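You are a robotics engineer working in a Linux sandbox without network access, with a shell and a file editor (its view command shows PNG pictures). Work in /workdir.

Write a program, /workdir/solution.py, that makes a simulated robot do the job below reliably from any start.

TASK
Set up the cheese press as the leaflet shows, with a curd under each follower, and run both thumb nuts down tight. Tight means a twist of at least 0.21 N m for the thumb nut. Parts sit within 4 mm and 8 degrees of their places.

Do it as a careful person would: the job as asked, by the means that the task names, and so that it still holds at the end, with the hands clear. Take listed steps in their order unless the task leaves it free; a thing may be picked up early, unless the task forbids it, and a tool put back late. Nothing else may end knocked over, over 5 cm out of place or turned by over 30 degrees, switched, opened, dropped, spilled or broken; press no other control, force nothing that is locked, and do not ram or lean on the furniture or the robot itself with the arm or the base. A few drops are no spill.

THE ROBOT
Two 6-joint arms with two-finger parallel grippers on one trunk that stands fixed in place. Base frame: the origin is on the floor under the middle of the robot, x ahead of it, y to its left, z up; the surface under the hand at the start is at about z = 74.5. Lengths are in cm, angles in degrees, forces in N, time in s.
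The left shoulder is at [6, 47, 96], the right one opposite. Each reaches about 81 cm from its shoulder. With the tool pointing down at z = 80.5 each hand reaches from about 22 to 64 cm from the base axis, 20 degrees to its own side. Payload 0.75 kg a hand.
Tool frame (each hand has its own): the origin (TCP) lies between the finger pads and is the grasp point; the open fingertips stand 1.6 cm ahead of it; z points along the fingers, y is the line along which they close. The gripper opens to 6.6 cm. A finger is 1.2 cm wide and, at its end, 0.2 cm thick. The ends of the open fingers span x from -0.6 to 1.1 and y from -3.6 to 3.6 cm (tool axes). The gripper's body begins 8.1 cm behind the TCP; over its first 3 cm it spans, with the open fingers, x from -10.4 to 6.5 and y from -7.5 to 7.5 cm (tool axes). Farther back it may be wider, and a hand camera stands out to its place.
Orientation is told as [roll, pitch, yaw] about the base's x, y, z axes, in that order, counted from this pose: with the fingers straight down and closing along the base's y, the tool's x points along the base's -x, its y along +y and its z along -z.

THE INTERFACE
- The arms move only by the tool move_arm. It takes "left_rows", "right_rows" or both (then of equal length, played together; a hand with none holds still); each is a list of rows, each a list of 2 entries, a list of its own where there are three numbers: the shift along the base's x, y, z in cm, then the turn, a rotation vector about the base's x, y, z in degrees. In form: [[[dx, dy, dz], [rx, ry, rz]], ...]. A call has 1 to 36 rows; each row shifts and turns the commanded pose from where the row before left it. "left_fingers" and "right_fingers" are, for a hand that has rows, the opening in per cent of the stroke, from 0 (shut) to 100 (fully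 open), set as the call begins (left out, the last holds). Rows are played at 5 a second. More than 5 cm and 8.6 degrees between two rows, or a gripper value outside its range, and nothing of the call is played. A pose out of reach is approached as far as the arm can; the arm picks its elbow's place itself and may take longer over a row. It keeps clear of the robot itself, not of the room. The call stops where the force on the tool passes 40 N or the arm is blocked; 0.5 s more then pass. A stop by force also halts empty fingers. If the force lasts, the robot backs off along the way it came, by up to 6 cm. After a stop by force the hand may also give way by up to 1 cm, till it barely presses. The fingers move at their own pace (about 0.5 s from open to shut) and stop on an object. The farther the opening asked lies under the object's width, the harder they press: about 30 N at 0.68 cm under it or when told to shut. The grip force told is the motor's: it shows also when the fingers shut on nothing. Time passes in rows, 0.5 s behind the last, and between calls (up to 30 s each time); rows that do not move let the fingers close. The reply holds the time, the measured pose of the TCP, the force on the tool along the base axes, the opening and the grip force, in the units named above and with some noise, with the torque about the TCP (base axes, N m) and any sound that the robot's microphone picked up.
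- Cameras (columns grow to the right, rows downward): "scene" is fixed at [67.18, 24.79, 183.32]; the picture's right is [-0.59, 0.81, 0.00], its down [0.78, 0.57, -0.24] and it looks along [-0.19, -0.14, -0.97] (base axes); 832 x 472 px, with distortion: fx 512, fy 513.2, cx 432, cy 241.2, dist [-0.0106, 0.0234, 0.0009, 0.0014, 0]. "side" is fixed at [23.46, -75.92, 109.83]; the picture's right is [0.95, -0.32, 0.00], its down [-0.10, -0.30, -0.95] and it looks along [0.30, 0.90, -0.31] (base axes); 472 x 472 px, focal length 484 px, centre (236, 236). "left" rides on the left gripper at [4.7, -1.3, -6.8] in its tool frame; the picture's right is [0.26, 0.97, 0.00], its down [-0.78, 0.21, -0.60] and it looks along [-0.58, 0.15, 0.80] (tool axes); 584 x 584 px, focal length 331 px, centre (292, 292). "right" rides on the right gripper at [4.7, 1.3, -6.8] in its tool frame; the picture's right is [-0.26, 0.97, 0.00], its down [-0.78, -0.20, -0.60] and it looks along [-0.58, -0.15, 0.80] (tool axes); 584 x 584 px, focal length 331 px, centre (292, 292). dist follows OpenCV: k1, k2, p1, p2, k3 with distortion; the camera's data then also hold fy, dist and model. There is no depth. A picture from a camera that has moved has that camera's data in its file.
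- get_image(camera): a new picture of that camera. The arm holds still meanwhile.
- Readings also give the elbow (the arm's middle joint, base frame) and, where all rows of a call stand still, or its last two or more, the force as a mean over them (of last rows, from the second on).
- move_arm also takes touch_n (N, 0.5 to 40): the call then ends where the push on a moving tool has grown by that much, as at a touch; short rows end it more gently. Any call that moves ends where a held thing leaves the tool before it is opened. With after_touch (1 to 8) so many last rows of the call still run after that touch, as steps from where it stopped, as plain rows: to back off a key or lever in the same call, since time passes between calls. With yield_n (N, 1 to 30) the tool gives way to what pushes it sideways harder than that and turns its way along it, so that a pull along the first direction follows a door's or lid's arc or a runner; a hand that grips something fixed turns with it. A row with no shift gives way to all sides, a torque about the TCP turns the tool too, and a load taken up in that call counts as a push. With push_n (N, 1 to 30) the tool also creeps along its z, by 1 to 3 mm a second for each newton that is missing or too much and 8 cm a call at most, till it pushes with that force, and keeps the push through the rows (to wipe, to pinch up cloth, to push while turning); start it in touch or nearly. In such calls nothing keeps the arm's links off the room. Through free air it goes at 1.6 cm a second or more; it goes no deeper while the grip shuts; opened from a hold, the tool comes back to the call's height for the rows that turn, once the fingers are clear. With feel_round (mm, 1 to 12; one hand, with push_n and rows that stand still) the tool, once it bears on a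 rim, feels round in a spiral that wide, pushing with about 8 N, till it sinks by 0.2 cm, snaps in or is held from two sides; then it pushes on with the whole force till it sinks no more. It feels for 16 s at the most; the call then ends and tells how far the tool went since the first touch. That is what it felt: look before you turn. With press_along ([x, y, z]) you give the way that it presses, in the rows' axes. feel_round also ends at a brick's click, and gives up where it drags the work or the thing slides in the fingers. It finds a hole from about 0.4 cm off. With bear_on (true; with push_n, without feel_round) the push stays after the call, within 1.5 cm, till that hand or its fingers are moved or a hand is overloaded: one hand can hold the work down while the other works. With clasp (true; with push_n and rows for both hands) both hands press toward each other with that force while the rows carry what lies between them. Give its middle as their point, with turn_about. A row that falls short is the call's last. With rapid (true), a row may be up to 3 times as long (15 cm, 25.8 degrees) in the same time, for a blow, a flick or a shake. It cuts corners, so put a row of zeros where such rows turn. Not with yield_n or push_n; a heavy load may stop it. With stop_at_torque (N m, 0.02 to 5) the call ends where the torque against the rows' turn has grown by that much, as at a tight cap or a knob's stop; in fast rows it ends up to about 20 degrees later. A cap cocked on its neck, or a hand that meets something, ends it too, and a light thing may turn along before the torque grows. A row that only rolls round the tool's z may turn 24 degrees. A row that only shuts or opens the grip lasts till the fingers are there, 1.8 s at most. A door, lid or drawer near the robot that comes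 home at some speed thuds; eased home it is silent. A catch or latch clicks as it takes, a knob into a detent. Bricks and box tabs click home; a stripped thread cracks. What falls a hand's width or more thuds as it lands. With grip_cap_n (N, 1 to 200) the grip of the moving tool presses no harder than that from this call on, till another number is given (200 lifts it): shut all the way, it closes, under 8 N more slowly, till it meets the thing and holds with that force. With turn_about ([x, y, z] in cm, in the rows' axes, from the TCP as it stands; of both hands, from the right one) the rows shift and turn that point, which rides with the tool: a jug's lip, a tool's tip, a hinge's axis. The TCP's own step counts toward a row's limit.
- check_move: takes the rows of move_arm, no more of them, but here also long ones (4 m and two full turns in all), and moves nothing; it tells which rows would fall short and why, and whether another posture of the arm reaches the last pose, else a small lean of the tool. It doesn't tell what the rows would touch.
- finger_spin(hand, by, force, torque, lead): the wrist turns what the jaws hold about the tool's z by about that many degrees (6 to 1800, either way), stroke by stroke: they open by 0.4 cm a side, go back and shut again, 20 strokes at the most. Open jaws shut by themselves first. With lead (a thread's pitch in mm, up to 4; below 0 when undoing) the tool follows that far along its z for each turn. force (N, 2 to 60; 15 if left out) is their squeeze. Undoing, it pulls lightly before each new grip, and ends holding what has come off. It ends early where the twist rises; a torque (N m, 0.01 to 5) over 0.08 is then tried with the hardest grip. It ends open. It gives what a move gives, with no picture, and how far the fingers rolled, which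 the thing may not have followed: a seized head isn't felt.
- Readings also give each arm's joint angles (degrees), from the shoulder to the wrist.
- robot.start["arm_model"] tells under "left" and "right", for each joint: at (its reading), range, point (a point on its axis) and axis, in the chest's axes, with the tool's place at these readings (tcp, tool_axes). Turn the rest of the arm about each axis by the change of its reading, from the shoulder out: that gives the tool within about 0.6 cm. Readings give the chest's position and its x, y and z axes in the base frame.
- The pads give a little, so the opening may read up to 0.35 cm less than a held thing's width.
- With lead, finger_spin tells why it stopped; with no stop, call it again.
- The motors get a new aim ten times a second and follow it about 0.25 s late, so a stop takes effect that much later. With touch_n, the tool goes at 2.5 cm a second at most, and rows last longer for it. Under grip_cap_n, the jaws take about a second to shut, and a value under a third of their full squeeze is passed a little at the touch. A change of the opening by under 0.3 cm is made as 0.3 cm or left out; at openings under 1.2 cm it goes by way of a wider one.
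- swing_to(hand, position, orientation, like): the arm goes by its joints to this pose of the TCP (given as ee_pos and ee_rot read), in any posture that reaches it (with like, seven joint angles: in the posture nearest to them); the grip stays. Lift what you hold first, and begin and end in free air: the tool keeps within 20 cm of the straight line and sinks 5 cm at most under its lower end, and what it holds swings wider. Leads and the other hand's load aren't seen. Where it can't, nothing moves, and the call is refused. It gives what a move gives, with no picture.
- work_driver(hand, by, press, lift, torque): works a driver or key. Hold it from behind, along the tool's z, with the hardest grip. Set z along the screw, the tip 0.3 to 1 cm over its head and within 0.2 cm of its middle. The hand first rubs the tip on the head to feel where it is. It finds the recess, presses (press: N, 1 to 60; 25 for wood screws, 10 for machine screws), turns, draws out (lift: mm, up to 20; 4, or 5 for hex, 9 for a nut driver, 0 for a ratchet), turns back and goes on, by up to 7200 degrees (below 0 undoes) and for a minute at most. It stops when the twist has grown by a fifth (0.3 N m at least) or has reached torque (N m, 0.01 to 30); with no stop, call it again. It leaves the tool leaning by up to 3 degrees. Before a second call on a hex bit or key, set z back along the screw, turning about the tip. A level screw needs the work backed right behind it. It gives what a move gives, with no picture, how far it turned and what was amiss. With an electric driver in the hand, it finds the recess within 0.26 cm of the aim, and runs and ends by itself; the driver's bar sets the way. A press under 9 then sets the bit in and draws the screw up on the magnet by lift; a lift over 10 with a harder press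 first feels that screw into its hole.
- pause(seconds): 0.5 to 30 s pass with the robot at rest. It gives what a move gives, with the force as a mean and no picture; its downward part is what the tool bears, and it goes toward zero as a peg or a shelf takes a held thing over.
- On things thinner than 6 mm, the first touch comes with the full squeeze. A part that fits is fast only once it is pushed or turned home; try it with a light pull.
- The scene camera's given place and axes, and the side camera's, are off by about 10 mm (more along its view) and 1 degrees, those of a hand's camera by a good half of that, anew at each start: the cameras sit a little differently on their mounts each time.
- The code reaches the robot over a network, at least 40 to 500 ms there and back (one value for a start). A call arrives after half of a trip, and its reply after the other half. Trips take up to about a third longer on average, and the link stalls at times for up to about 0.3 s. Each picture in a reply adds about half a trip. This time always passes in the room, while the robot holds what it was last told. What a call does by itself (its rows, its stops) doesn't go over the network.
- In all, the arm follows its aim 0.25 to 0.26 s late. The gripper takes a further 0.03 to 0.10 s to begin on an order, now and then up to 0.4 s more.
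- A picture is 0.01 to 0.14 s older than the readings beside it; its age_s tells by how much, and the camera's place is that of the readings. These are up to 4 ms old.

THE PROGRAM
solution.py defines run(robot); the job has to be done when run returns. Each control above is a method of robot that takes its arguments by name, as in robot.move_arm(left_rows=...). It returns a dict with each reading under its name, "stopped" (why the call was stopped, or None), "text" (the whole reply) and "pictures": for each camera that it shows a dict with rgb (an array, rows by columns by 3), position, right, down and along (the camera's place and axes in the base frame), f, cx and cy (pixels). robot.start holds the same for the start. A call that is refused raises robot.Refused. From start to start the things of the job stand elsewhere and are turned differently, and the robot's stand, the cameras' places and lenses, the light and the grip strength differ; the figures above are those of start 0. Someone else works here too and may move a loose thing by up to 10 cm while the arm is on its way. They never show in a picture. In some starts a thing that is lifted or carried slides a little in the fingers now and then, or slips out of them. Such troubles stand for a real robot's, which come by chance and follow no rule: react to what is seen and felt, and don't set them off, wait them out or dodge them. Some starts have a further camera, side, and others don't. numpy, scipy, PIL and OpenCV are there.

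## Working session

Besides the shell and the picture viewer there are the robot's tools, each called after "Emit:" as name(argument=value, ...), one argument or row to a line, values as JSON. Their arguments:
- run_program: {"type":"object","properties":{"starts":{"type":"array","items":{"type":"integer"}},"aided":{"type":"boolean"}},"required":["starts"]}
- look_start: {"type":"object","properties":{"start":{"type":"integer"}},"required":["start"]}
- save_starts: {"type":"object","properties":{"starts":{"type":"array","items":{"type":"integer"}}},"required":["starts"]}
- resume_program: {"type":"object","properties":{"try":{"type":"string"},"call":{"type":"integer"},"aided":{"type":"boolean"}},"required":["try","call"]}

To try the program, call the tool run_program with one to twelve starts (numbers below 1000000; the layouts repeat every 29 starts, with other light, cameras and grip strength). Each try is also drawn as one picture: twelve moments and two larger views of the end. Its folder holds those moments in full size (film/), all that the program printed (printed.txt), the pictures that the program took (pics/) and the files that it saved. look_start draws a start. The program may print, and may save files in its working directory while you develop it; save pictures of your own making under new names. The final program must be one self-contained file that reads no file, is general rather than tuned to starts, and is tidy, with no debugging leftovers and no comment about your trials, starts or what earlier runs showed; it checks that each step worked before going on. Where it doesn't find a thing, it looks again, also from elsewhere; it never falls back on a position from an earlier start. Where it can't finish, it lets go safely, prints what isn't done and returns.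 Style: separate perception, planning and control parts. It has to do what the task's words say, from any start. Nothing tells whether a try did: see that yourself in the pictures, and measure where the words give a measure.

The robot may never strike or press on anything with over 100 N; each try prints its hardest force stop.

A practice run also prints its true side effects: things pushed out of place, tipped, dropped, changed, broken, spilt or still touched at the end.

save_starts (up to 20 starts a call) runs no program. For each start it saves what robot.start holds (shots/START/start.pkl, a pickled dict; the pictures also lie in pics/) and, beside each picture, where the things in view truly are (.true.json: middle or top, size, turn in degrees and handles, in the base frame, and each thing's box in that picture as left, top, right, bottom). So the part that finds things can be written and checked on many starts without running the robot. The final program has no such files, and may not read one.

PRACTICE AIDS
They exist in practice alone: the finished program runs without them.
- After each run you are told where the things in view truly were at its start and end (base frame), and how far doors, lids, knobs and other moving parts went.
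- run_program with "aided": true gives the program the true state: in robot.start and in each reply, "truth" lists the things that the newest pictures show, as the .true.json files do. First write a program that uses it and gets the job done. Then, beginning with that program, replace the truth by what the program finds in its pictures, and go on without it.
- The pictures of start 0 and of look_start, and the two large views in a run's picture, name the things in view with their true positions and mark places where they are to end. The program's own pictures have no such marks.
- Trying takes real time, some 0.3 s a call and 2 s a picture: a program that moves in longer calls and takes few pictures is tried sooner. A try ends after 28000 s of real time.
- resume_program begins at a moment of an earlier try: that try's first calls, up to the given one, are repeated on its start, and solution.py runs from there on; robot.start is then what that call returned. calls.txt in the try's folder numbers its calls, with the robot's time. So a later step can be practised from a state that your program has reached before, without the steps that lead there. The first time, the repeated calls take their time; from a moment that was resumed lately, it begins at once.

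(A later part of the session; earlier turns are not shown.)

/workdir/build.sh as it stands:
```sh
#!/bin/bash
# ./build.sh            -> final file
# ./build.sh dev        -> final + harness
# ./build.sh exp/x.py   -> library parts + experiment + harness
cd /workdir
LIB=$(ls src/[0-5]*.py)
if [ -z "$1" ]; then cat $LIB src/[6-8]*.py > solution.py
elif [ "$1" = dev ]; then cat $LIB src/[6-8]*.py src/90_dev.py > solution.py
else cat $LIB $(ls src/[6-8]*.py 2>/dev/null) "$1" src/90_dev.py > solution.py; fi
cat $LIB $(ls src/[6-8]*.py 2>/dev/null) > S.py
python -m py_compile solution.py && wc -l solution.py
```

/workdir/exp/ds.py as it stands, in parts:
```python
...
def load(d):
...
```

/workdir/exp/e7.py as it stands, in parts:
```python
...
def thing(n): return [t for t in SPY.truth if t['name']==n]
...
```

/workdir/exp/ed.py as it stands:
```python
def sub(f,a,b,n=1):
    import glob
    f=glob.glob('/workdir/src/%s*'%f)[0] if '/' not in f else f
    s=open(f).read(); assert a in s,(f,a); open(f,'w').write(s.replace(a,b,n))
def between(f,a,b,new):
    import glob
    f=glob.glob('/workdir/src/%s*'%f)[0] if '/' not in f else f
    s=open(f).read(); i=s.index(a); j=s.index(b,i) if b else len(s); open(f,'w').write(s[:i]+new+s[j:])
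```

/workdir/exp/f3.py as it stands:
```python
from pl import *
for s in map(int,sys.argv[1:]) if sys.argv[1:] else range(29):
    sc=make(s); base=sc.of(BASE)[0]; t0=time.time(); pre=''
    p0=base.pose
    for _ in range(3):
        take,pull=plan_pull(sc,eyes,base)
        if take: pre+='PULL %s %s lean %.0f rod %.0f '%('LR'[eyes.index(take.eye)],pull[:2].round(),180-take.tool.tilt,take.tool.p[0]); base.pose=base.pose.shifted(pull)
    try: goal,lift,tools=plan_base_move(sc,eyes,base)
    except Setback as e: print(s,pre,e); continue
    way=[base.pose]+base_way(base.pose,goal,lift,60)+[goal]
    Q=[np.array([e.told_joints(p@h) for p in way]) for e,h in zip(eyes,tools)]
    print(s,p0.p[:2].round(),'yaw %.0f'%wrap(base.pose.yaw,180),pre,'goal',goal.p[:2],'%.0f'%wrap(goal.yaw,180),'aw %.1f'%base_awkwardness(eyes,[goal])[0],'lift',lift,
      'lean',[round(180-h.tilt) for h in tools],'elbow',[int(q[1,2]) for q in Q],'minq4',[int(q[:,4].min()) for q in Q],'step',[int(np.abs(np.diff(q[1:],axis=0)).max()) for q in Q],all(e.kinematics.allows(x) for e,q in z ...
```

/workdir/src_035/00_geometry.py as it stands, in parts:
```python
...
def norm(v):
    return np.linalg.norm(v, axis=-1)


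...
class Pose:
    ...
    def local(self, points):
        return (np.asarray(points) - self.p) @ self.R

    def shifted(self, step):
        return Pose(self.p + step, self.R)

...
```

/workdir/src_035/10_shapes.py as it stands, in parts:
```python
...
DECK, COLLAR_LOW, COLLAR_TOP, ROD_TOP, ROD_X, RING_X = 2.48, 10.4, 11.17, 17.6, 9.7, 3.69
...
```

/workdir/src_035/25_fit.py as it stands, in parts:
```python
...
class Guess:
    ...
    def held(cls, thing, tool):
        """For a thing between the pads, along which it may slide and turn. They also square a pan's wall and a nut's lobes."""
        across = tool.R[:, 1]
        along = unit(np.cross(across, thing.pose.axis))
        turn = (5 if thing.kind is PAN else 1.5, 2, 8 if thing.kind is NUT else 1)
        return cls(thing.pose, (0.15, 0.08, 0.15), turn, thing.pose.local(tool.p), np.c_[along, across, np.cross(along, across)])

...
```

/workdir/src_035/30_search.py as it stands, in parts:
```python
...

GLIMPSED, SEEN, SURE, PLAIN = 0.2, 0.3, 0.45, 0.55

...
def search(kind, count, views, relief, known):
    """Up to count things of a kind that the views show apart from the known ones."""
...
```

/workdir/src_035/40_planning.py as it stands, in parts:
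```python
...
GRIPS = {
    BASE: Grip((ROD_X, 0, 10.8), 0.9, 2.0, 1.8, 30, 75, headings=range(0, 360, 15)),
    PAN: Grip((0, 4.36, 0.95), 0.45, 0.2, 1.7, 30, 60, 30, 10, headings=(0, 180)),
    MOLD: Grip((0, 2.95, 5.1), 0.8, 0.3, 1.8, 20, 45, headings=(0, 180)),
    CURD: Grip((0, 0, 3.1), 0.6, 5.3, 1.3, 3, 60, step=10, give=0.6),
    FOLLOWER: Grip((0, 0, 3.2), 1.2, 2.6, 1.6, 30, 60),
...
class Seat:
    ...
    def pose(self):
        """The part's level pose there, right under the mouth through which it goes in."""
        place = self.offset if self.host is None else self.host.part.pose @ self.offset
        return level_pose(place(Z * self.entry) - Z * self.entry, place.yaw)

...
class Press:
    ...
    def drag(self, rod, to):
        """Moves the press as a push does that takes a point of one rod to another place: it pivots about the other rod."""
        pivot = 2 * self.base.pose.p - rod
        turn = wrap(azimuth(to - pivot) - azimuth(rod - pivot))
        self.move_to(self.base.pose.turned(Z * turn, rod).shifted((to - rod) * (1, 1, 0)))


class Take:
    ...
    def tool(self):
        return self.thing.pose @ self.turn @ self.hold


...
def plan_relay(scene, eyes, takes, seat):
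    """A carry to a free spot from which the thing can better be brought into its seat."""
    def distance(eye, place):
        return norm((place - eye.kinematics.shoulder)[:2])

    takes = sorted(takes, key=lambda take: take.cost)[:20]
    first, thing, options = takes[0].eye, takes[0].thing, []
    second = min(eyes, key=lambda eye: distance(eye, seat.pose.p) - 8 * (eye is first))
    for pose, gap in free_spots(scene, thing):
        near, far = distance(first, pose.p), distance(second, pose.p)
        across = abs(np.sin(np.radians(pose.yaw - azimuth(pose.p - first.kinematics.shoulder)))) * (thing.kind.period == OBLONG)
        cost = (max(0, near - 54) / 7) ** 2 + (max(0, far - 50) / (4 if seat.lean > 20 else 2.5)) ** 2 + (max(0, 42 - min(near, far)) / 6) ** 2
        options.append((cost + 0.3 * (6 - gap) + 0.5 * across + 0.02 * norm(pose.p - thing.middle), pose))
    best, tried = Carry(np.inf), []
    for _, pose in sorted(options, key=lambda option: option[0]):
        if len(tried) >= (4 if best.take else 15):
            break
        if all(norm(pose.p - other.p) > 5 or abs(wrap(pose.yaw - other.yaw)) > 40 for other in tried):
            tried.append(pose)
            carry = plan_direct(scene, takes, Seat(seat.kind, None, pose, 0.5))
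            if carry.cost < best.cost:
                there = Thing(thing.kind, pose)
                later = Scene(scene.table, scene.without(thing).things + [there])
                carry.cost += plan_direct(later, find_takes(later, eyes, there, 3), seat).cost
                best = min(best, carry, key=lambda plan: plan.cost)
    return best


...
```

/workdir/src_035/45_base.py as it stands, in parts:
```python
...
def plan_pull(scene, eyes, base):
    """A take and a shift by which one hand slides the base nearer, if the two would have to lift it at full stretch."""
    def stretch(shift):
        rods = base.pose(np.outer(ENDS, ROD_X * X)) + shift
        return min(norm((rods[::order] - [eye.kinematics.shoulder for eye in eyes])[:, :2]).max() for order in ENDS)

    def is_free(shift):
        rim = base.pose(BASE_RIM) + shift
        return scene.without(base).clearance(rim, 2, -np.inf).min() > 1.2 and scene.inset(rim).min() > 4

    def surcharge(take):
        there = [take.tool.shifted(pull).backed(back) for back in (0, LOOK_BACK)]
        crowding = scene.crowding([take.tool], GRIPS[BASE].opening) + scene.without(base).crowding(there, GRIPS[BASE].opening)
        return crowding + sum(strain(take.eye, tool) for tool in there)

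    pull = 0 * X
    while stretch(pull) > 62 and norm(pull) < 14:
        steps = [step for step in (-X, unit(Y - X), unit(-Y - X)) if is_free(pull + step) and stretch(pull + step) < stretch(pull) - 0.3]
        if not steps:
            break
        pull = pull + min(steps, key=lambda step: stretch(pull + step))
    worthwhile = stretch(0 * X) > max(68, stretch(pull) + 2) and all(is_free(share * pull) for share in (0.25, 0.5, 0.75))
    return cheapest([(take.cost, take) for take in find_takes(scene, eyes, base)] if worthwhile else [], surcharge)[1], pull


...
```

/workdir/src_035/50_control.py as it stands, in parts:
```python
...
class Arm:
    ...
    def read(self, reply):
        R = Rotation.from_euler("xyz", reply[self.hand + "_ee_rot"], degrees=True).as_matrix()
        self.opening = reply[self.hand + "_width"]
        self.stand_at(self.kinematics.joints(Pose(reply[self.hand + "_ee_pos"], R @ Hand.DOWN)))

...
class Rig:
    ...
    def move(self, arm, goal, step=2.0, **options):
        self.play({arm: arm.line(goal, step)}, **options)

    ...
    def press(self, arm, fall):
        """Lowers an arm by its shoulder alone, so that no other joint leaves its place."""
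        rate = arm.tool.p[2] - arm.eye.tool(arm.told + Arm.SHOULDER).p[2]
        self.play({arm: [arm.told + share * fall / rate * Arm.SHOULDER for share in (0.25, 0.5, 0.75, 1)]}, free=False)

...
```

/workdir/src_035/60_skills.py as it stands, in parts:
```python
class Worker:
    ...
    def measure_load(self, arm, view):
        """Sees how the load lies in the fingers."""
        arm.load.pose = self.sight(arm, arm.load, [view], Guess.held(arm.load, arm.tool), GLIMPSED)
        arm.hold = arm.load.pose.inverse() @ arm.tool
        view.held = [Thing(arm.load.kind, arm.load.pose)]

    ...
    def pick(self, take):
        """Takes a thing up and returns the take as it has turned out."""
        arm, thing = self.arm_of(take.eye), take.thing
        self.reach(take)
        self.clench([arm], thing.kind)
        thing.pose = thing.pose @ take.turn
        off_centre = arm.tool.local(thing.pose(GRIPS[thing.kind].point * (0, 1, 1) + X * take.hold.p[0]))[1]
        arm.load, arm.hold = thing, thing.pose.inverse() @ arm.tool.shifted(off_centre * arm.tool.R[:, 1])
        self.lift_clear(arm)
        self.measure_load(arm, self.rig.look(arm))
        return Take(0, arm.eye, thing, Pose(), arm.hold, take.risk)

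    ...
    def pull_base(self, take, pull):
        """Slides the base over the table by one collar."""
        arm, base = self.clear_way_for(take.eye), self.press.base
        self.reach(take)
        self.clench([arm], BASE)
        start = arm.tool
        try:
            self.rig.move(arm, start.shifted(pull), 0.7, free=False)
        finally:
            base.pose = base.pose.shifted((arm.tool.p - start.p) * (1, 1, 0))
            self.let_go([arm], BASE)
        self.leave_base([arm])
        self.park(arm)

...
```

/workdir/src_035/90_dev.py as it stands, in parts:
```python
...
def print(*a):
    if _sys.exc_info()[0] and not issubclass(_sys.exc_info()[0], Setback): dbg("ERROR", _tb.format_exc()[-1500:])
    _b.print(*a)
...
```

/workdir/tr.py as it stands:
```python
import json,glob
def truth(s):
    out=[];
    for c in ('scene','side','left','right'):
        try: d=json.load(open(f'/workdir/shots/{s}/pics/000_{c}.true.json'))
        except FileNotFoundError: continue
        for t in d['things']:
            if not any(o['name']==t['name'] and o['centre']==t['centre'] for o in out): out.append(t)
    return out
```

```bash
cd /workdir && export OMP_NUM_THREADS=1; for s in 46 54 33 57; do echo == $s; grep -m1 -A16 "REACH" runs/035_start$s/dev.txt | grep -E "fit#|rows (1|2|3)[0-9] free False" | sed -E 's/ +/ /g' | cut -c1-130 | tail -3;  python exp/tr.py 035_start$s 40 62 "press base" | awk 'NR==1||{a=$0} END{print a}' 2>/dev/null; done; sed -n '/^def candidates/,/^def identify/p' src/30_search.py; cat exp/tr.py
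```

```text
== 46
 fit#3 base n1 sup 0.72 k0/1 moved [ 0. 0. -0.01] turned [ 0. -0. 0.] tilt 0.1 at [54.66 1.07 83.17]
 play [54 139s] left rows 25 free False at [32.9 8.32 85.48] off [ 0.09 0.21 -0.38] F [3.3, -3.8, -0.9]
 fit#4 base n1 sup 0.21 k-1/14 moved [0. 0. 0.] turned [0. 0. 0.] tilt 0.1 at [42.97 7.64 83.22] FAILED
== 54
 fit#6 base n1 sup 0.74 k0/2 moved [ 0. -0. 0.] turned [-0. 0.1 -0. ] tilt 0.2 at [41.55 7.62 83.45]
 fit#7 base n2 sup 0.73 k1/2 moved [ 0. -0. -0.02] turned [-0.1 0.1 -0. ] tilt 0.2 at [41.55 7.62 83.43]
 fit#8 base n1 sup 0.71 k0/1 moved [-0. 0. 0.01] turned [-0. 0. -0.] tilt 0.3 at [41.55 7.63 83.43]
== 33
 fit#6 base n1 sup 0.74 k0/2 moved [0. 0. 0.] turned [ 0. 0. -0.] tilt 0.4 at [40.43 7.34 83.14]
 fit#7 base n2 sup 0.71 k0/2 moved [ 0.01 -0.01 -0.01] turned [ 0. 0. -0.] tilt 0.4 at [40.44 7.33 83.13]
 fit#8 base n1 sup 0.69 k0/1 moved [ 0.01 -0.01 -0.01] turned [-0. 0. -0.] tilt 0.4 at [40.46 7.32 83.12]
== 57
 fit#6 base n1 sup 0.73 k0/2 moved [-0. -0. 0.01] turned [ 0. -0. -0.] tilt 0.1 at [43.41 -4.54 83.23]
 fit#7 base n2 sup 0.72 k0/2 moved [-0.01 -0. 0. ] turned [ 0. 0. -0.] tilt 0.2 at [43.4 -4.55 83.24]
 fit#8 base n1 sup 0.69 k0/1 moved [-0.01 0. -0. ] turned [ 0. 0. -0.] tilt 0.2 at [43.39 -4.54 83.24]
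def candidates(kind, guess, views, others, fixed):
    """Fits of a known part. Unless it is fixed in the press, it is also sought in poses that the guess does not expect."""
    fits = [polish(kind, guess.pose, views, others, guess.doubt, 3, guess)]
    for variant in guess.variants() if fits[0][1] < PLAIN else ():
        pose = fit(kind, variant.pose, views, others, guess.doubt / 2, variant)[0]
        fits.append(fit(kind, pose, views, others, 0.05, guess))
    if not fixed:
        pose = kind.nearest(polish(kind, guess.pose, views, others, 0.7, 3)[0], guess.pose)
        fits.append(fit(kind, pose, views, others, 0.05, Guess(pose, 0.1, 1, guess.pivot)))
    return fits


def refit(kind, guess, views, others, need, fixed=False):
    """The pose of a known part as the views show it, or None if none finds the support that it needs."""
    fits = [(pose, support, guess.surprise(pose)) for pose, support in candidates(kind, guess, views, others, fixed)]
    worth = {pose: support - surprise for pose, support, surprise in fits if support > need + 0.4 * surprise}
    return max(worth, key=worth.get, default=None)


def confirm(thing, views, things, need):
    """A thing's pose if it is about where it was, else None."""
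    others = [other for other in things if other is not thing]
    return refit(thing.kind, Guess.resting(thing, 0.6), best_views(views, thing), others, need)


def find_press_again(scene, press, views, relief):
    """Measures the base and what is seated on it as one, wherever they are now. Tells whether they are found."""
    whole = Thing(Kind("press", 1, Assembly(press.parts()), OBLONG, flat=True), press.base.pose)
    others = scene.without(*press.parts()).things
    pose = confirm(whole, views, others, SEEN)
    for found in [] if pose else search(whole.kind, 1, views, relief, others):
        pose = BASE.nearest(found.pose, whole.pose)
    if pose:
        press.move_to(pose)
    return bool(pose)


def review(scene, press, views, relief, need):
    """Brings the parts in the scene and in the press up to date with the views.

    What has been seated counts as seated till it is seen somewhere else.
    """
    for thing in [thing for thing in scene.without(*press.parts()).things if thing.kind in PARTS]:
        thing.pose = confirm(thing, views, scene.things, need)
        if not thing.pose:
            scene.things.remove(thing)
    for kind in scene.lacks():
        scene.things += search(kind, kind.count - len(scene.of(kind)), views, relief, scene.things)
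    for seat in filter(press.shows, reversed(press.seats)):
        pose = confirm(seat.part, views, scene.things, SURE)
        for found in [] if pose else search(seat.kind, 1, views, relief, scene.things):
            pose = found.pose if found.support > PLAIN else None
        if pose and not seat.holds(pose):
            seat.part.pose, seat.part = pose, None
    for seat in itertools.takewhile(lambda seat: seat.host.part, press.vacant()):
        if seat.kind in scene.lacks() and (pose := confirm(Thing(seat.kind, seat.pose), views, scene.things, need)):
            scene.things.append(Thing(seat.kind, pose))
        seat.part = next((thing for thing in scene.of(seat.kind) if seat.holds(thing.pose)), None)
"""python exp/tr.py RUN a b name... : truth of things in the pictures of calls a..b, when it changes"""
import pickle,sys,numpy as np
st,log=pickle.load(open('/workdir/runs/%s/log.pkl'%sys.argv[1],'rb')); last={}
for i in range(int(sys.argv[2]),min(int(sys.argv[3]),len(log))+1):
    n,k,o=log[i-1]
    if n=='get_image':
        for name in sys.argv[4:]:
            T=[(t.get('middle',t.get('centre')),t.get('yaw'),t.get('tilt')) for t in o.get('truth') or [] if name in t['name']]
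            if T and T!=last.get(name): print(i,k['camera'],name,T); last[name]=TException ignored on flushing sys.stdout:
BrokenPipeError: [Errno 32] Broken pipe
Exception ignored on flushing sys.stdout:
BrokenPipeError: [Errno 32] Broken pipe
Exception ignored on flushing sys.stdout:
BrokenPipeError: [Errno 32] Broken pipe
Exception ignored on flushing sys.stdout:
BrokenPipeError: [Errno 32] Broken pipe
```

```bash
cd /workdir && export OMP_NUM_THREADS=1; for s in 46 54 33 57; do echo == $s; grep -E "fit#[345] |play .* rows (1|2|3)[0-9] free False|SETBACK" runs/035_start$s/dev.txt | head -5| sed -E 's/ +/ /g' | cut -c1-130;  python exp/tr.py 035_start$s 30 64 "press base" 2>&1 | tail -3; done
```

```text
== 46
 fit#3 base n1 sup 0.72 k0/1 moved [ 0. 0. -0.01] turned [ 0. -0. 0.] tilt 0.1 at [54.66 1.07 83.17]
 play [54 139s] left rows 25 free False at [32.9 8.32 85.48] off [ 0.09 0.21 -0.38] F [3.3, -3.8, -0.9]
 fit#4 base n1 sup 0.21 k-1/14 moved [0. 0. 0.] turned [0. 0. 0.] tilt 0.1 at [42.97 7.64 83.22] FAILED
[58 144s] SETBACK the base is not where it was
 fit#5 press n6 sup 0.21 k-1/14 moved [0. 0. 0.] turned [0. 0. 0.] tilt 0.1 at [42.97 7.64 83.22] FAILED
31 left press base [([54.5, 1.0, 83.3], 176.0, 0)]
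58 left press base [([43.0, 5.7, 83.3], 165.0, 0)]
== 54
 fit#3 base n1 sup 0.68 k0/1 moved [-0.01 -0. 0. ] turned [ 0. -0. -0.] tilt 0.0 at [55.96 8.11 83.42]
 play [53 136s] left rows 28 free False at [31.85 8.71 85.96] off [ 0.23 0.2 -0.25] F [4.2, -3.5, -1.4]
 fit#4 base n1 sup 0.77 k13/14 moved [0.18 0.74 0.02] turned [ 0.1 -0.1 4.6] tilt 0.1 at [41.55 7.64 83.44]
 fit#5 base n1 sup 0.73 k0/2 moved [-0.01 -0.01 0.01] turned [-0.1 0.1 0.1] tilt 0.1 at [41.55 7.63 83.45]
 play [113 272s] left rows 15 free False at [26.23 -0.16 79.39] off [-0.09 0.07 0.27] F [-1.4, -0.3, -1.7]
31 left press base [([55.2, 8.4, 83.3], 168.0, 0)]
57 left press base [([40.7, 7.8, 83.3], 173.0, 0)]
== 33
 fit#3 base n1 sup 0.67 k0/1 moved [ 0.01 0. -0.03] turned [-0. -0. -0.] tilt 0.3 at [52.12 5.92 83.11]
 play [52 137s] left rows 23 free False at [30.82 9.08 85.34] off [-0.02 0.08 -0.47] F [4.6, -6.8, 0.1]
 fit#4 base n1 sup 0.72 k13/14 moved [ 0.62 1.34 -0.03] turned [ 0.1 -0. 9.5] tilt 0.3 at [40.46 7.34 83.14]
 fit#5 base n1 sup 0.74 k0/2 moved [-0.03 -0. -0. ] turned [ 0. 0. -0.2] tilt 0.4 at [40.43 7.34 83.14]
 play [119 296s] left rows 15 free False at [34.43 5.87 79.54] off [0.13 0.01 0.15] F [1.7, -3.3, -2.8]
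31 left press base [([51.2, 5.6, 83.3], -21.0, 0)]
56 left press base [([39.6, 7.1, 83.3], -11.0, 0)]
== 57
 fit#3 base n1 sup 0.71 k0/1 moved [-0.02 -0.01 -0. ] turned [ 0. -0. 0.] tilt 0.1 at [51.56 0.19 83.2 ]
 play [54 132s] right rows 21 free False at [34.05 -7.19 85.5 ] off [ 0.16 -0.2 -0.38] F [7.8, 8.5, -0.2]
 fit#4 base n1 sup 0.82 k13/14 moved [-0.23 2.54 -0.02] turned [ 0. 0.1 14.7] tilt 0.1 at [43.44 -4.54 83.18]
 fit#5 base n1 sup 0.72 k0/2 moved [-0.03 -0.01 0.04] turned [ 0.1 -0. 0. ] tilt 0.1 at [43.41 -4.54 83.22]
 play [107 256s] left rows 15 free False at [28.83 -1.25 79.17] off [-0.05 0.02 0.14] F [-3.8, 6.2, -1.6]
31 left press base [([51.5, 0.4, 83.3], -1.0, 0)]
58 right press base [([43.4, -4.4, 83.3], 13.0, 0)]
```

```bash
cd /workdir && export OMP_NUM_THREADS=1; PYTHONPATH=exp python - <<'E'
from ed import *
sub('60','''        off_centre = arm.tool.local(thing.pose(GRIPS[thing.kind].point * (0, 1, 1) + X * take.hold.p[0]))[1]
''','''        off_centre = arm.tool.local(thing.pose(take.hold(GRIPS[thing.kind].pad)))[1]
''')
sub('60','''        start = arm.tool
        try:
            self.rig.move(arm, start.shifted(pull), 0.7, free=False)
        finally:
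            base.pose = base.pose.shifted((arm.tool.p - start.p) * (1, 1, 0))
''','''        start, rod = arm.tool, base.pose(take.turn(ROD_X * X))
        try:
            self.rig.move(arm, start.shifted(pull), 0.7, free=False)
        finally:
            self.press.drag(rod, rod + arm.tool.p - start.p)
''')
sub('40','if len(tried) >= (4 if best.take else 15):','if len(tried) >= (4 if best.cost < 7 else 20):')
sub('60','Guess.held(arm.load, arm.tool), GLIMPSED)','Guess.held(arm.load, arm.tool), FELT)')
sub('30','GLIMPSED, SEEN, SURE, PLAIN = 0.2, 0.3, 0.45, 0.55','FELT, GLIMPSED, SEEN, SURE, PLAIN = 0.14, 0.2, 0.3, 0.45, 0.55')
E
./build.sh dev; time python exp/q1.py | grep plan; sed -n 118,128p src/30_search.py; grep -E "REACH|PUT |SETBACK|checkpoint|play .* rows [1-9][0-9] " runs/035_start56/dev.txt | head -24 | sed -E 's/ +/ /g' | cut -c1-130
```

```text
2439 solution.py
035_start57 plan 13.646679403383136 [44.   4.  74.5] 45.0 [-0.69 -0.28  1.84]
035_start49 plan 8.12439744768065 [44.   2.  74.5] 14.999999999999972 [-0.23 -0.03  1.97]
            if score < -0.1:
                return
            yield poses[which[cell[::-1]]].shifted(self.CORNER * (1, 1, 0) + self.CELL * vec(*cell, 0))
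            cv2.circle(best, cell, 8, -9, -1)


FELT, GLIMPSED, SEEN, SURE, PLAIN = 0.14, 0.2, 0.3, 0.45, 0.55


def best_views(views, thing, count=6):
    """The views that show most of a thing from nearest."""
 play [27 52s] right rows 31 free True at [36.1 0.01 98.5 ] off [0.1 0.01 0.5 ] F [2.8, 4.9, 2.6]
checkpoint 41 time 74.6 cpu 60
[41 75s] REACH left base lean 30 roll 0 p [ 9.65 0.08 11.56] cost 0.0 tool tilt 30
 play [43 110s] left rows 14 free True at [60.25 12.26 92.53] off [ 0.24 -0. 0.44] F [8.2, -3.4, 3.0]
[52 124s] REACH right base lean 30 roll 0 p [-9.72 -0.09 11.56] cost 0.0 tool tilt 30
[66 147s] SETBACK a move was stopped in row 6 (left hand): the force on the tool passed its limit at 40 N (the readings are from a
checkpoint 68 time 150.7 cpu 73
 play [104 226s] right rows 27 free True at [34.17 -1.88 98.02] off [-0.15 -0.15 -0.58] F [-4.8, -9.0, -6.2]
checkpoint 118 time 249.4 cpu 91
[118 249s] REACH left base lean 30 roll 0 p [ 9.65 0.08 11.56] cost 0.0 tool tilt 30
[126 286s] REACH right base lean 30 roll 0 p [-9.72 -0.09 11.56] cost 0.0 tool tilt 30
checkpoint 144 time 319.2 cpu 100
[145 328s] REACH left whey pan lean 0 roll 0 p [0.3 4.36 2.1 ] cost 0.2 tool tilt 0
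[157 348s] PUT whey pan lean 1 roll -1 p [0.29 4.37 2.09] to [34.06 3.27 76.98] cost 0.5
 play [159 362s] left rows 56 free True at [36.23 -0.42 83.05] off [-0.49 -0.21 0.06] F [-7.9, 12.6, -2.7]
 play [169 380s] left rows 15 free False at [36.83 -0.25 79.04] off [ 0.08 -0.15 0.18] F [7.5, -10.9, -4.9]
 PUT off [-0.06 0.07 0.06] tilt 0.1
checkpoint 173 time 385.7 cpu 108
[173 386s] REACH left mold lean 0 roll 0 p [-0.3 2.95 5.9 ] cost 0.0 tool tilt 0
[185 408s] PUT mold lean 0 roll 0 p [-0.34 2.93 5.85] to [31.33 0.71 77.16] cost 0.4
 PUT off [-0.03 0.13 0.07] tilt 0.4
checkpoint 197 time 431.9 cpu 113
[197 432s] REACH left mold lean 0 roll 0 p [-0.3 2.95 5.9 ] cost 0.0 tool tilt 0
[208 452s] PUT mold lean 0 roll -0 p [-0.34 2.91 5.88] to [36.87 5.59 77.16] cost 0.3
real	0m14.253s
user	0m13.924s
sys	0m0.083s
```

```bash
cd /workdir && export OMP_NUM_THREADS=1; PYTHONPATH=exp python - <<'E'
from ed import *
sub('45','max(68, stretch(pull) + 2)','max(66, stretch(pull) + 2)')
E
./build.sh dev; timeout 570 python exp/f3.py | sed -E 's/ +/ /g; s/minq4.*step/step/' | cut -c1-150
```

```text
2439 solution.py
0 [44. 11.] yaw -79 goal [30. 6.] -89 aw 6.3 lift 4 lean [0, 30] elbow [90, 47] step [6, 6] True t2
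1 [45. 5.] yaw -76 goal [31. 3.] -86 aw 3.1 lift 2.5 lean [0, 15] elbow [75, 57] step [4, 3] True t3
2 [52. 2.] yaw 8 PULL L [-6. 6.] lean 15 rod 43 goal [31. 1.] 88 aw 2.0 lift 2.5 lean [15, 15] elbow [44, 43] step [3, 3] True t4
3 [56. 5.] yaw 72 goal [31. 5.] -88 aw 5.4 lift 2.5 lean [15, 30] elbow [43, 57] step [4, 3] True t2
4 [52. 6.] yaw -20 PULL L [-12. 0.] lean 0 rod 43 goal [31. 6.] 90 aw 7.1 lift 2.5 lean [15, 15] elbow [45, 47] step [3, 4] True t4
5 [49. 6.] yaw 87 goal [31. 2.] 87 aw 2.5 lift 2.5 lean [0, 15] elbow [61, 49] step [3, 4] True t2
6 [51. -5.] yaw -15 PULL R [-5. -4.] lean 0 rod 41 goal [32. 0.] -85 aw 2.4 lift 2.5 lean [15, 15] elbow [47, 45] step [3, 3] True t3
7 [53. -5.] yaw 38 PULL R [-11. 2.] lean 0 rod 46 goal [31. 0.] 88 aw 1.9 lift 2.5 lean [15, 0] elbow [44, 82] step [3, 3] True t3
8 [52. 11.] yaw -4 PULL L [-9. -4.] lean 0 rod 42 goal [32. 3.] -84 aw 3.6 lift 2.5 lean [15, 15] elbow [45, 47] step [3, 3] True t3
9 [54. 9.] yaw 2 PULL L [-10. -1.] lean 0 rod 44 goal [31. 2.] -88 aw 2.5 lift 2.5 lean [15, 15] elbow [48, 47] step [3, 3] True t3
10 [54. 14.] yaw 26 PULL L [-8. -4.] lean 0 rod 45 goal [31. 5.] -84 aw 5.4 lift 2.5 lean [15, 15] elbow [52, 45] step [4, 3] True t3
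11 [44. 4.] yaw -55 goal [32. 3.] -85 aw 3.7 lift 2.5 lean [0, 15] elbow [81, 44] step [4, 3] True t3
12 [48. 5.] yaw 61 goal [31. 0.] -89 aw 1.9 lift 2.5 lean [15, 15] elbow [59, 56] step [3, 3] True t2
13 [45. 7.] yaw 33 goal [32. 0.] 83 aw 2.4 lift 2.5 lean [15, 15] elbow [56, 55] step [3, 4] True t2
14 [44. 15.] yaw -18 PULL L [-5. -4.] lean 0 rod 35 goal [30. 7.] -88 aw 8.2 lift 2.5 lean [15, 30] elbow [55, 53] step [4, 4] True t3
15 [44. -3.] yaw -12 goal [34. -5.] 88 aw 8.2 lift 5.5 lean [15, 30] elbow [68, 55] step [8, 7] True t3
16 [49. 11.] yaw 81 goal [30. 7.] -89 aw 8.2 lift 2.5 lean [0, 30] elbow [67, 53] step [4, 3] True t2
17 [54. 1.] yaw -4 PULL L [-12. 6.] lean 15 rod 44 goal [32. 4.] -84 aw 4.7 lift 2.5 lean [15, 15] elbow [46, 47] step [3, 3] True t3
18 [53. 6.] yaw 87 goal [32. 3.] -83 aw 3.6 lift 2.5 lean [15, 30] elbow [64, 57] step [3, 3] True t2
19 [45. -0.] yaw 6 PULL L [-4. 4.] lean 0 rod 35 goal [31. 2.] 86 aw 2.5 lift 2.5 lean [15, 15] elbow [49, 73] step [3, 3] True t4
20 [45. 2.] yaw 10 goal [34. 1.] 70 aw 3.9 lift 2.5 lean [30, 15] elbow [53, 63] step [3, 3] True t5
21 [47. 7.] yaw 36 goal [31. 0.] 86 aw 1.9 lift 2.5 lean [15, 15] elbow [55, 56] step [3, 3] True t2
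22 [56. 0.] yaw -90 goal [31. 0.] -90 aw 1.9 lift 4 lean [30, 30] elbow [65, 65] step [7, 7] True t2
23 [50. 8.] yaw -87 goal [31. 2.] -87 aw 2.4 lift 2.5 lean [0, 30] elbow [64, 56] step [4, 3] True t2
24 [48. 4.] yaw 30 goal [31. 0.] -90 aw 1.9 lift 2.5 lean [30, 15] elbow [66, 65] step [3, 3] True t2
25 [55. 8.] yaw -12 PULL L [-14. -1.] lean 0 rod 45 goal [31. 1.] 88 aw 2.0 lift 2.5 lean [15, 15] elbow [47, 45] step [3, 3] True t3
26 [48. 8.] yaw -50 PULL L [-5. -4.] lean 0 rod 42 goal [31. 2.] -90 aw 2.5 lift 2.5 lean [0, 15] elbow [82, 45] step [3, 3] True t4
27 [52. 9.] yaw -0 PULL L [-8. -1.] lean 0 rod 42 goal [31. 4.] 90 aw 4.2 lift 2.5 lean [15, 15] elbow [45, 45] step [3, 3] True t3
28 [52. 0.] yaw -1 PULL L [-8. 7.] lean 15 rod 42 goal [31. 0.] 89 aw 1.9 lift 5.5 lean [30, 30] elbow [65, 69] step [7, 7] True t3
```

```bash
cd /workdir && export OMP_NUM_THREADS=1; ls runs/035_start46 | grep -v "^ck_" ; cat > exp/fin.py <<'E'
"""python exp/fin.py PREFIX... : offsets of parts from their places, from the last truth seen (aided runs)"""
import pickle,sys,glob,numpy as np
for d in sorted(sum([glob.glob('/workdir/runs/%s*'%p) for p in sys.argv[1:]],[])):
    st,log=pickle.load(open(d+'/log.pkl','rb'))
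    best=None
    for n,k,o in log[::-1]:
        T=o.get('truth') or []
        g=lambda s:[t for t in T if t['name'].endswith(s)]
        if len(g('curd'))==2 and len(g('mold'))==2 and g('base') and g('pan') and len(g('follower'))==2: best=T; break
    if not best: print(d,'none'); continue
    b=g('base')[0]; a=np.radians(b['yaw']); R=np.array([[np.cos(a),np.sin(a)],[-np.sin(a),np.cos(a)]])
    loc=lambda t:R@(np.array(t['middle'][:2])-b['middle'][:2])
    out=[]
    for s,x in (('pan',0),('mold',3.65),('curd',3.65),('follower',3.65),('bar',0),('spring',9.7),('nut',9.7)):
        out.append(s+' '+' '.join('%.2f/%d'%(np.hypot(abs(loc(t)[0])-x,loc(t)[1]),t.get('tilt',0)) for t in g(s)))
    print(d[-11:],' | '.join(out))
E
grep -n "RING_X\b.*=" src/*.py | head -2; python exp/fin.py 033 035; grep -n "CURD = " -B1 -A3 src/10_shapes.py; grep -n "^MOLD = " -A3 src/10_shapes.py
```

```text
calls.txt
dev.txt
film
film.png
fits.pkl
log.pkl
pics
plays.pkl
printed.txt
solution.py
survey_41.pkl
src/10_shapes.py:153:DECK, COLLAR_LOW, COLLAR_TOP, ROD_TOP, ROD_X, RING_X = 2.48, 10.4, 11.17, 17.6, 9.7, 3.69
216-            ROUND, 3.0, (0.14, 0.21, 4.6), (0.08, 0.11, 0.45), (0, 14, 90))
217:CURD = Kind("curd", 2, Shape([Solid([(0, 0), (2.34, 0), (2.61, 0.52), (2.64, 2), (2.61, 3.48), (2.34, 4), (0, 4)])], 0.3),
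218-            ROUND, 2.0, (0.04, 0.17, 5.4), (0.07, 0.15, 0.25), (0, 18, 90), reversible=True)
219:SQUEEZED_CURD = Kind("curd", 2, Squashed(CURD.shape, (1, 0.88, 1)), ROUND, reversible=True)
220-FOLLOWER = Kind("follower", 2, Shape([Solid([(0, 0), (2.6, 0), (2.75, 0.15), (2.75, 0.88), (2.66, 1.0), (1.3, 1.0), (1.3, 4.33),
221-                                             (1.15, 4.5), (0, 4.5)])], 0.35),
222-                ROUND, 0.8, (0.38, 0.62, 4.6), (0.14, 0.2, 0.45), (0, 17, 112))
215:MOLD = Kind("mold", 2, Shape([Solid([(0, 0), (2.8, 0), (3.1, 0.32), (3.1, 6), (2.79, 6), (2.8, MOLD_FLOOR), (0, MOLD_FLOOR)])], 0.45),
216-            ROUND, 3.0, (0.14, 0.21, 4.6), (0.08, 0.11, 0.45), (0, 14, 90))
217-CURD = Kind("curd", 2, Shape([Solid([(0, 0), (2.34, 0), (2.61, 0.52), (2.64, 2), (2.61, 3.48), (2.34, 4), (0, 4)])], 0.3),
218-            ROUND, 2.0, (0.04, 0.17, 5.4), (0.07, 0.15, 0.25), (0, 18, 90), reversible=True)Traceback (most recent call last):
  File "/workdir/exp/fin.py", line 15, in <module>
    out.append(s+' '+' '.join('%.2f/%d'%(np.hypot(abs(loc(t)[0])-x,loc(t)[1]),t.get('tilt',0)) for t in g(s)))
                     ~~~~~~~~^^^^^^^^^^^^^^^^^^^^^^^^^^^^^^^^^^^^^^^^^^^^^^^^^^^^^^^^^^^^^^^^^^^^^^^^^^^^^^^^
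  File "/workdir/exp/fin.py", line 15, in <genexpr>
    out.append(s+' '+' '.join('%.2f/%d'%(np.hypot(abs(loc(t)[0])-x,loc(t)[1]),t.get('tilt',0)) for t in g(s)))
                                                      ~~~^^^
  File "/workdir/exp/fin.py", line 12, in <lambda>
    loc=lambda t:R@(np.array(t['middle'][:2])-b['middle'][:2])
                             ~^^^^^^^^^^
KeyError: 'middle'
```

```bash
cd /workdir && export OMP_NUM_THREADS=1; sed -i "s/t\['middle'\]/t.get('middle',t.get('centre'))/g; s/b\['middle'\]/b.get('middle',b.get('centre'))/g; s/3\.65/3.69/g" exp/fin.py; python exp/fin.py 033 035 2>&1 | cut -c1-170; cat runs/035_start46/printed.txt | head -5; python - <<'E'
import pickle
st,log=pickle.load(open('/workdir/runs/035_start46/log.pkl','rb'))
for n,k,o in log[::-1]:
    if o.get('truth'):
        for t in o['truth']: print({a:b for a,b in t.items() if a not in('box',)})
        break
E
```

```text
/033_start0 pan 0.10/0 | mold 0.17/0 0.11/0 | curd 0.20/0 0.17/0 | follower 0.20/0 0.17/0 | bar 0.10/0 | spring 0.06/0 0.04/0 | nut 0.06/0 0.04/0
033_start15 pan 0.14/0 | mold 0.20/0 0.22/0 | curd 0.38/0 0.30/0 | follower 0.26/0 0.20/0 | bar 0.14/0 | spring 0.03/0 0.09/0 | nut 0.09/0 0.03/0
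033_start16 pan 0.10/0 | mold 0.17/0 0.10/0 | curd 0.23/0 0.12/0 | follower 0.21/0 0.23/0 | bar 0.10/0 | spring 0.12/0 0.13/0 | nut 0.03/0 0.07/0
033_start17 pan 0.10/0 | mold 0.15/0 14.49/90 | curd 15.45/89 0.37/0 | follower 12.95/13 22.84/0 | bar 39.24/0 | spring 32.99/0 16.20/0 | nut 28.54/0 36.36/0
/033_start2 pan 0.10/0 | mold 0.09/0 0.05/0 | curd 0.15/0 0.16/0 | follower 0.05/0 0.09/0 | bar 0.10/0 | spring 0.08/0 0.14/0 | nut 0.08/0 0.05/0
033_start22 pan 0.10/0 | mold 0.13/0 0.11/0 | curd 0.27/0 0.11/0 | follower 0.13/0 0.16/0 | bar 0.10/0 | spring 0.16/0 0.14/180 | nut 0.14/0 0.02/0
033_start23 pan 0.10/0 | mold 0.03/0 0.08/0 | curd 0.23/0 0.13/0 | follower 0.18/0 0.08/0 | bar 0.10/0 | spring 0.06/180 0.08/0 | nut 0.06/0 0.08/0
033_start26 pan 0.00/0 | mold 0.10/0 0.09/0 | curd 0.19/0 0.28/0 | follower 0.24/0 0.09/0 | bar 0.00/0 | spring 0.08/0 0.03/0 | nut 0.12/0 0.03/0
033_start27 pan 39.97/0 | mold 45.48/0 32.06/0 | curd 22.11/0 31.29/0 | follower 16.86/0 19.74/0 | bar 34.58/0 | spring 12.78/90 13.23/90 | nut 39.74/0 34.86/0
/033_start5 pan 0.14/0 | mold 0.20/0 0.17/0 | curd 0.17/0 0.26/0 | follower 0.25/0 0.13/0 | bar 0.14/0 | spring 0.15/0 0.05/0 | nut 0.05/0 0.05/0
/033_start8 pan 0.14/0 | mold 0.22/0 0.08/0 | curd 0.08/0 0.12/0 | follower 0.32/0 0.18/0 | bar 0.14/0 | spring 0.16/0 0.08/0 | nut 0.06/0 0.08/0
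/033_start9 pan 0.00/0 | mold 0.10/0 0.12/0 | curd 0.32/0 0.32/0 | follower 0.31/0 0.19/0 | bar 0.10/0 | spring 0.10/0 0.13/0 | nut 0.03/0 0.03/0
035_start30 pan 0.10/0 | mold 0.14/0 0.16/0 | curd 0.23/0 0.11/0 | follower 0.14/0 0.29/0 | bar 0.10/0 | spring 0.12/0 0.20/0 | nut 0.07/0 0.07/0
035_start32 pan 0.10/0 | mold 0.18/0 0.03/0 | curd 0.03/0 0.18/0 | follower 0.14/0 0.08/0 | bar 0.00/0 | spring 0.07/0 0.16/0 | nut 0.06/0 0.06/0
035_start33 pan 0.10/0 | mold 0.09/0 0.13/0 | curd 0.31/0 0.11/0 | follower 0.20/0 0.09/0 | bar 0.00/0 | spring 0.17/0 0.05/180 | nut 0.10/0 0.10/0
035_start46 pan 0.10/0 | mold 0.07/0 0.07/0 | curd 0.26/0 0.26/0 | follower 0.16/0 0.06/0 | bar 0.10/0 | spring 0.10/0 0.04/0 | nut 0.07/0 0.10/0
035_start47 pan 0.00/0 | mold 0.06/0 0.18/0 | curd 0.06/0 0.19/0 | follower 0.10/0 0.18/0 | bar 0.00/0 | spring 0.11/0 0.15/0 | nut 0.11/0 0.18/0
035_start48 pan 0.10/0 | mold 0.17/0 0.16/0 | curd 0.30/0 0.37/0 | follower 0.17/0 0.26/0 | bar 0.14/0 | spring 0.17/0 0.03/0 | nut 0.03/0 0.11/0
035_start49 pan 0.10/0 | mold 0.13/0 0.09/0 | curd 0.16/0 0.09/0 | follower 0.20/0 0.09/0 | bar 0.10/0 | spring 0.14/0 0.16/0 | nut 0.06/0 0.13/0
035_start50 pan 0.10/0 | mold 0.06/0 0.06/0 | curd 0.30/0 0.25/0 | follower 0.15/0 0.08/0 | bar 0.14/0 | spring 0.09/0 0.17/0 | nut 0.07/0 0.03/0
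035_start53 pan 0.10/0 | mold 0.13/0 0.09/0 | curd 0.23/0 0.38/0 | follower 0.13/0 0.16/0 | bar 0.10/0 | spring 0.12/0 0.03/0 | nut 0.12/0 0.08/0
035_start54 pan 0.00/0 | mold 0.02/0 0.14/0 | curd 0.13/0 0.13/0 | follower 0.09/0 0.11/0 | bar 0.10/0 | spring 0.09/0 0.13/0 | nut 0.09/0 0.09/0
035_start56 pan 0.14/0 | mold 0.19/0 0.09/0 | curd 0.41/0 0.28/0 | follower 0.18/0 0.19/0 | bar 0.14/0 | spring 0.01/180 0.11/180 | nut 0.01/0 0.15/0
035_start57 pan 0.10/0 | mold 0.01/0 0.13/0 | curd 0.13/0 0.28/0 | follower 0.01/0 0.10/0 | bar 0.00/0 | spring 0.09/0 0.16/0 | nut 0.06/0 0.06/0
Setback: the base is not where it was
Setback: the curd is not in the fingers
Setback: the bar is not where it was
The press is set up; the nuts bore 0.37 and 0.33 N m.
{'name': 'cheese press base', 'centre': [33.9, 1.9, 83.3], 'size': [23.5, 13.0, 17.6], 'yaw': -134.0, 'tilt': 0, 'foot_top_z': [74.5, 92.1]}
{'name': 'whey pan', 'centre': [33.9, 2.0, 77.8], 'size': [15.6, 9.0, 1.6], 'yaw': 46.0, 'tilt': 0, 'foot_top_z': [77.0, 78.6]}
{'name': 'cheese mold', 'centre': [31.3, -0.7, 80.4], 'size': [6.2, 6.2, 6.0], 'yaw': -109.0, 'tilt': 0, 'foot_top_z': [77.4, 83.4]}
{'name': 'cheese curd', 'centre': [31.3, -0.5, 79.8], 'size': [5.3, 5.3, 4.0], 'yaw': 95.0, 'tilt': 0, 'foot_top_z': [77.8, 81.8]}
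{'name': 'follower', 'centre': [36.5, 4.4, 84.0], 'size': [5.5, 5.5, 4.5], 'yaw': 121.0, 'tilt': 0, 'foot_top_z': [81.8, 86.3]}
{'name': 'cheese mold', 'centre': [36.5, 4.5, 80.4], 'size': [6.2, 6.2, 6.0], 'yaw': -36.0, 'tilt': 0, 'foot_top_z': [77.4, 83.4]}
{'name': 'cheese curd', 'centre': [36.5, 4.3, 79.8], 'size': [5.3, 5.3, 4.0], 'yaw': 5.0, 'tilt': 0, 'foot_top_z': [77.8, 81.8]}
{'name': 'follower', 'centre': [31.3, -0.8, 84.0], 'size': [5.5, 5.5, 4.5], 'yaw': 167.0, 'tilt': 0, 'foot_top_z': [81.8, 86.3]}
{'name': 'press bar', 'centre': [33.9, 1.8, 87.1], 'size': [23.5, 3.4, 1.6], 'yaw': -134.0, 'tilt': 0, 'foot_top_z': [86.3, 87.9]}
{'name': 'press spring', 'centre': [40.7, 8.8, 89.4], 'size': [2.0, 2.0, 3.0], 'yaw': 114.0, 'tilt': 0, 'foot_top_z': [87.9, 90.9]}
{'name': 'press spring', 'centre': [27.2, -5.1, 89.4], 'size': [2.0, 2.0, 3.0], 'yaw': -113.0, 'tilt': 0, 'foot_top_z': [87.9, 90.9]}
{'name': 'thumb nut', 'centre': [27.1, -5.1, 91.7], 'size': [3.2, 3.2, 1.6], 'yaw': 105.0, 'tilt': 0, 'foot_top_z': [90.9, 92.5]}
{'name': 'thumb nut', 'centre': [40.7, 8.8, 91.7], 'size': [3.2, 3.2, 1.6], 'yaw': -28.0, 'tilt': 0, 'foot_top_z': [90.9, 92.5]}
{'name': 'first cheese press parts board', 'centre': [53.5, 34.0, 75.6], 'size': [27.0, 28.0, 2.3], 'yaw': -90.0, 'tilt': 0, 'foot_top_z': [74.5, 76.8]}
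{'name': 'second cheese press parts board', 'centre': [53.5, -24.0, 75.4], 'size': [27.0, 28.0, 1.8], 'yaw': -90.0, 'tilt': 0, 'foot_top_z': [74.5, 76.3]}
```

```bash
cd /workdir && export OMP_NUM_THREADS=1; cat > exp/cu.py <<'E'
import pickle,sys,glob,re,numpy as np
from scipy.spatial.transform import Rotation
np.set_printoptions(precision=2,suppress=True)
A=[]
for d in sorted(sum([glob.glob('/workdir/runs/%s*'%p) for p in sys.argv[1:]],[])):
    st,log=pickle.load(open(d+'/log.pkl','rb')); L=open(d+'/dev.txt').read().splitlines()
    for i,l in enumerate(L):
        if ' PUT curd' in l and 'RELAY' not in l:
            hand=[re.search(r'REACH (\w+)',x).group(1) for x in L[:i] if 'REACH' in x][-1]
            nx=[x for x in L[i:] if x.startswith('checkpoint') or 'SETBACK' in x][0]
            if 'SETBACK' in nx: continue
            c=int(nx.split()[1])
            pics=[j for j in range(c) if log[j][0]=='get_image']; T=log[pics[-1]][2]['truth']
            o=[log[j][2] for j in range(pics[-1]) if log[j][0]=='move_arm'][-3]
            R=Rotation.from_euler('xyz',o[hand+'_ee_rot'],degrees=True).as_matrix()@np.diag([-1,1,-1]); p=np.array(o[hand+'_ee_pos'])
            near=lambda s,T:min([np.array(t['centre']) for t in T if t['name'].endswith(s)],key=lambda c:np.linalg.norm(c[:2]-p[:2]))
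            y=R[:,1]*[1,1,0]; y/=np.linalg.norm(y); x=np.cross(y,[0,0,-1])
            off=near('curd',T)-near('mold',T)
            Tf=[o['truth'] for n,k,o in log if o.get('truth') and sum(t['name'].endswith(('curd','mold')) for t in o['truth'])==4][-1]
            fin=near('curd',Tf)-near('mold',Tf)
            A.append((off@x,off@y,fin@x,fin@y,hand=='left',np.degrees(np.arcsin(R[:,2]@x))))
A=np.array(A); print(len(A)); print(A[np.argsort(A[:,5])][::2]); print('mean',A.mean(0),'sd',A.std(0)); print('radial',np.sort(np.hypot(A[:,2],A[:,3])))
E
python exp/cu.py 033 035
```

```text
45
[[  0.04   0.14   0.13   0.18   0.   -28.51]
 [ -0.13   0.15  -0.05   0.22   0.   -19.  ]
 [ -0.18  -0.09  -0.13  -0.18   0.   -16.77]
 [ -0.07   0.21   0.     0.14   0.   -14.71]
 [  0.     0.     0.     0.     0.   -12.8 ]
 [ -0.15   0.13  -0.15   0.13   0.   -11.6 ]
 [  0.     0.    -0.13  -0.05   0.   -10.6 ]
 [  0.12  -0.16   0.04  -0.22   0.   -10.5 ]
 [  0.07  -0.07  -0.07  -0.21   0.    -9.5 ]
 [ -0.18   0.09  -0.13  -0.05   0.    -9.21]
 [ -0.06  -0.19  -0.06  -0.19   0.    -8.95]
 [  0.09  -0.04   0.18  -0.09   0.    -8.7 ]
 [  0.07  -0.07   0.14   0.01   0.    -8.7 ]
 [  0.21  -0.06   0.15  -0.14   0.    -8.5 ]
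 [  0.14  -0.01  -0.08  -0.07   0.    -3.  ]
 [  0.22   0.03   0.16   0.11   0.    -2.  ]
 [  0.01   0.14   0.01   0.14   0.    -1.8 ]
 [ -0.1   -0.2   -0.16  -0.12   0.    -0.8 ]
 [  0.03   0.14   0.03   0.14   0.    -0.2 ]
 [  0.09   0.04   0.13  -0.06   0.     1.3 ]
 [ -0.    -0.22   0.09  -0.18   0.     4.2 ]
 [ -0.12   0.16  -0.04   0.22   0.     7.6 ]
 [ -0.1   -0.03  -0.19  -0.05   0.    16.5 ]]
mean [-0.14 -0.07 -0.14 -0.07  0.   -6.71] sd [1.01 0.29 1.02 0.3  0.   8.54]
radial [0.   0.   0.   0.1  0.1  0.1  0.1  0.14 0.14 0.14 0.14 0.14 0.14 0.14
 0.14 0.14 0.14 0.14 0.14 0.2  0.2  0.2  0.2  0.2  0.2  0.2  0.2  0.2
 0.2  0.2  0.2  0.2  0.2  0.22 0.22 0.22 0.22 0.22 0.22 0.22 0.22 0.22
 0.3  0.32 7.07]
```

```bash
cd /workdir && ./build.sh && python exp/lint.py solution.py && cp -r src src_036
```

```text
2325 solution.py
longest 146
```

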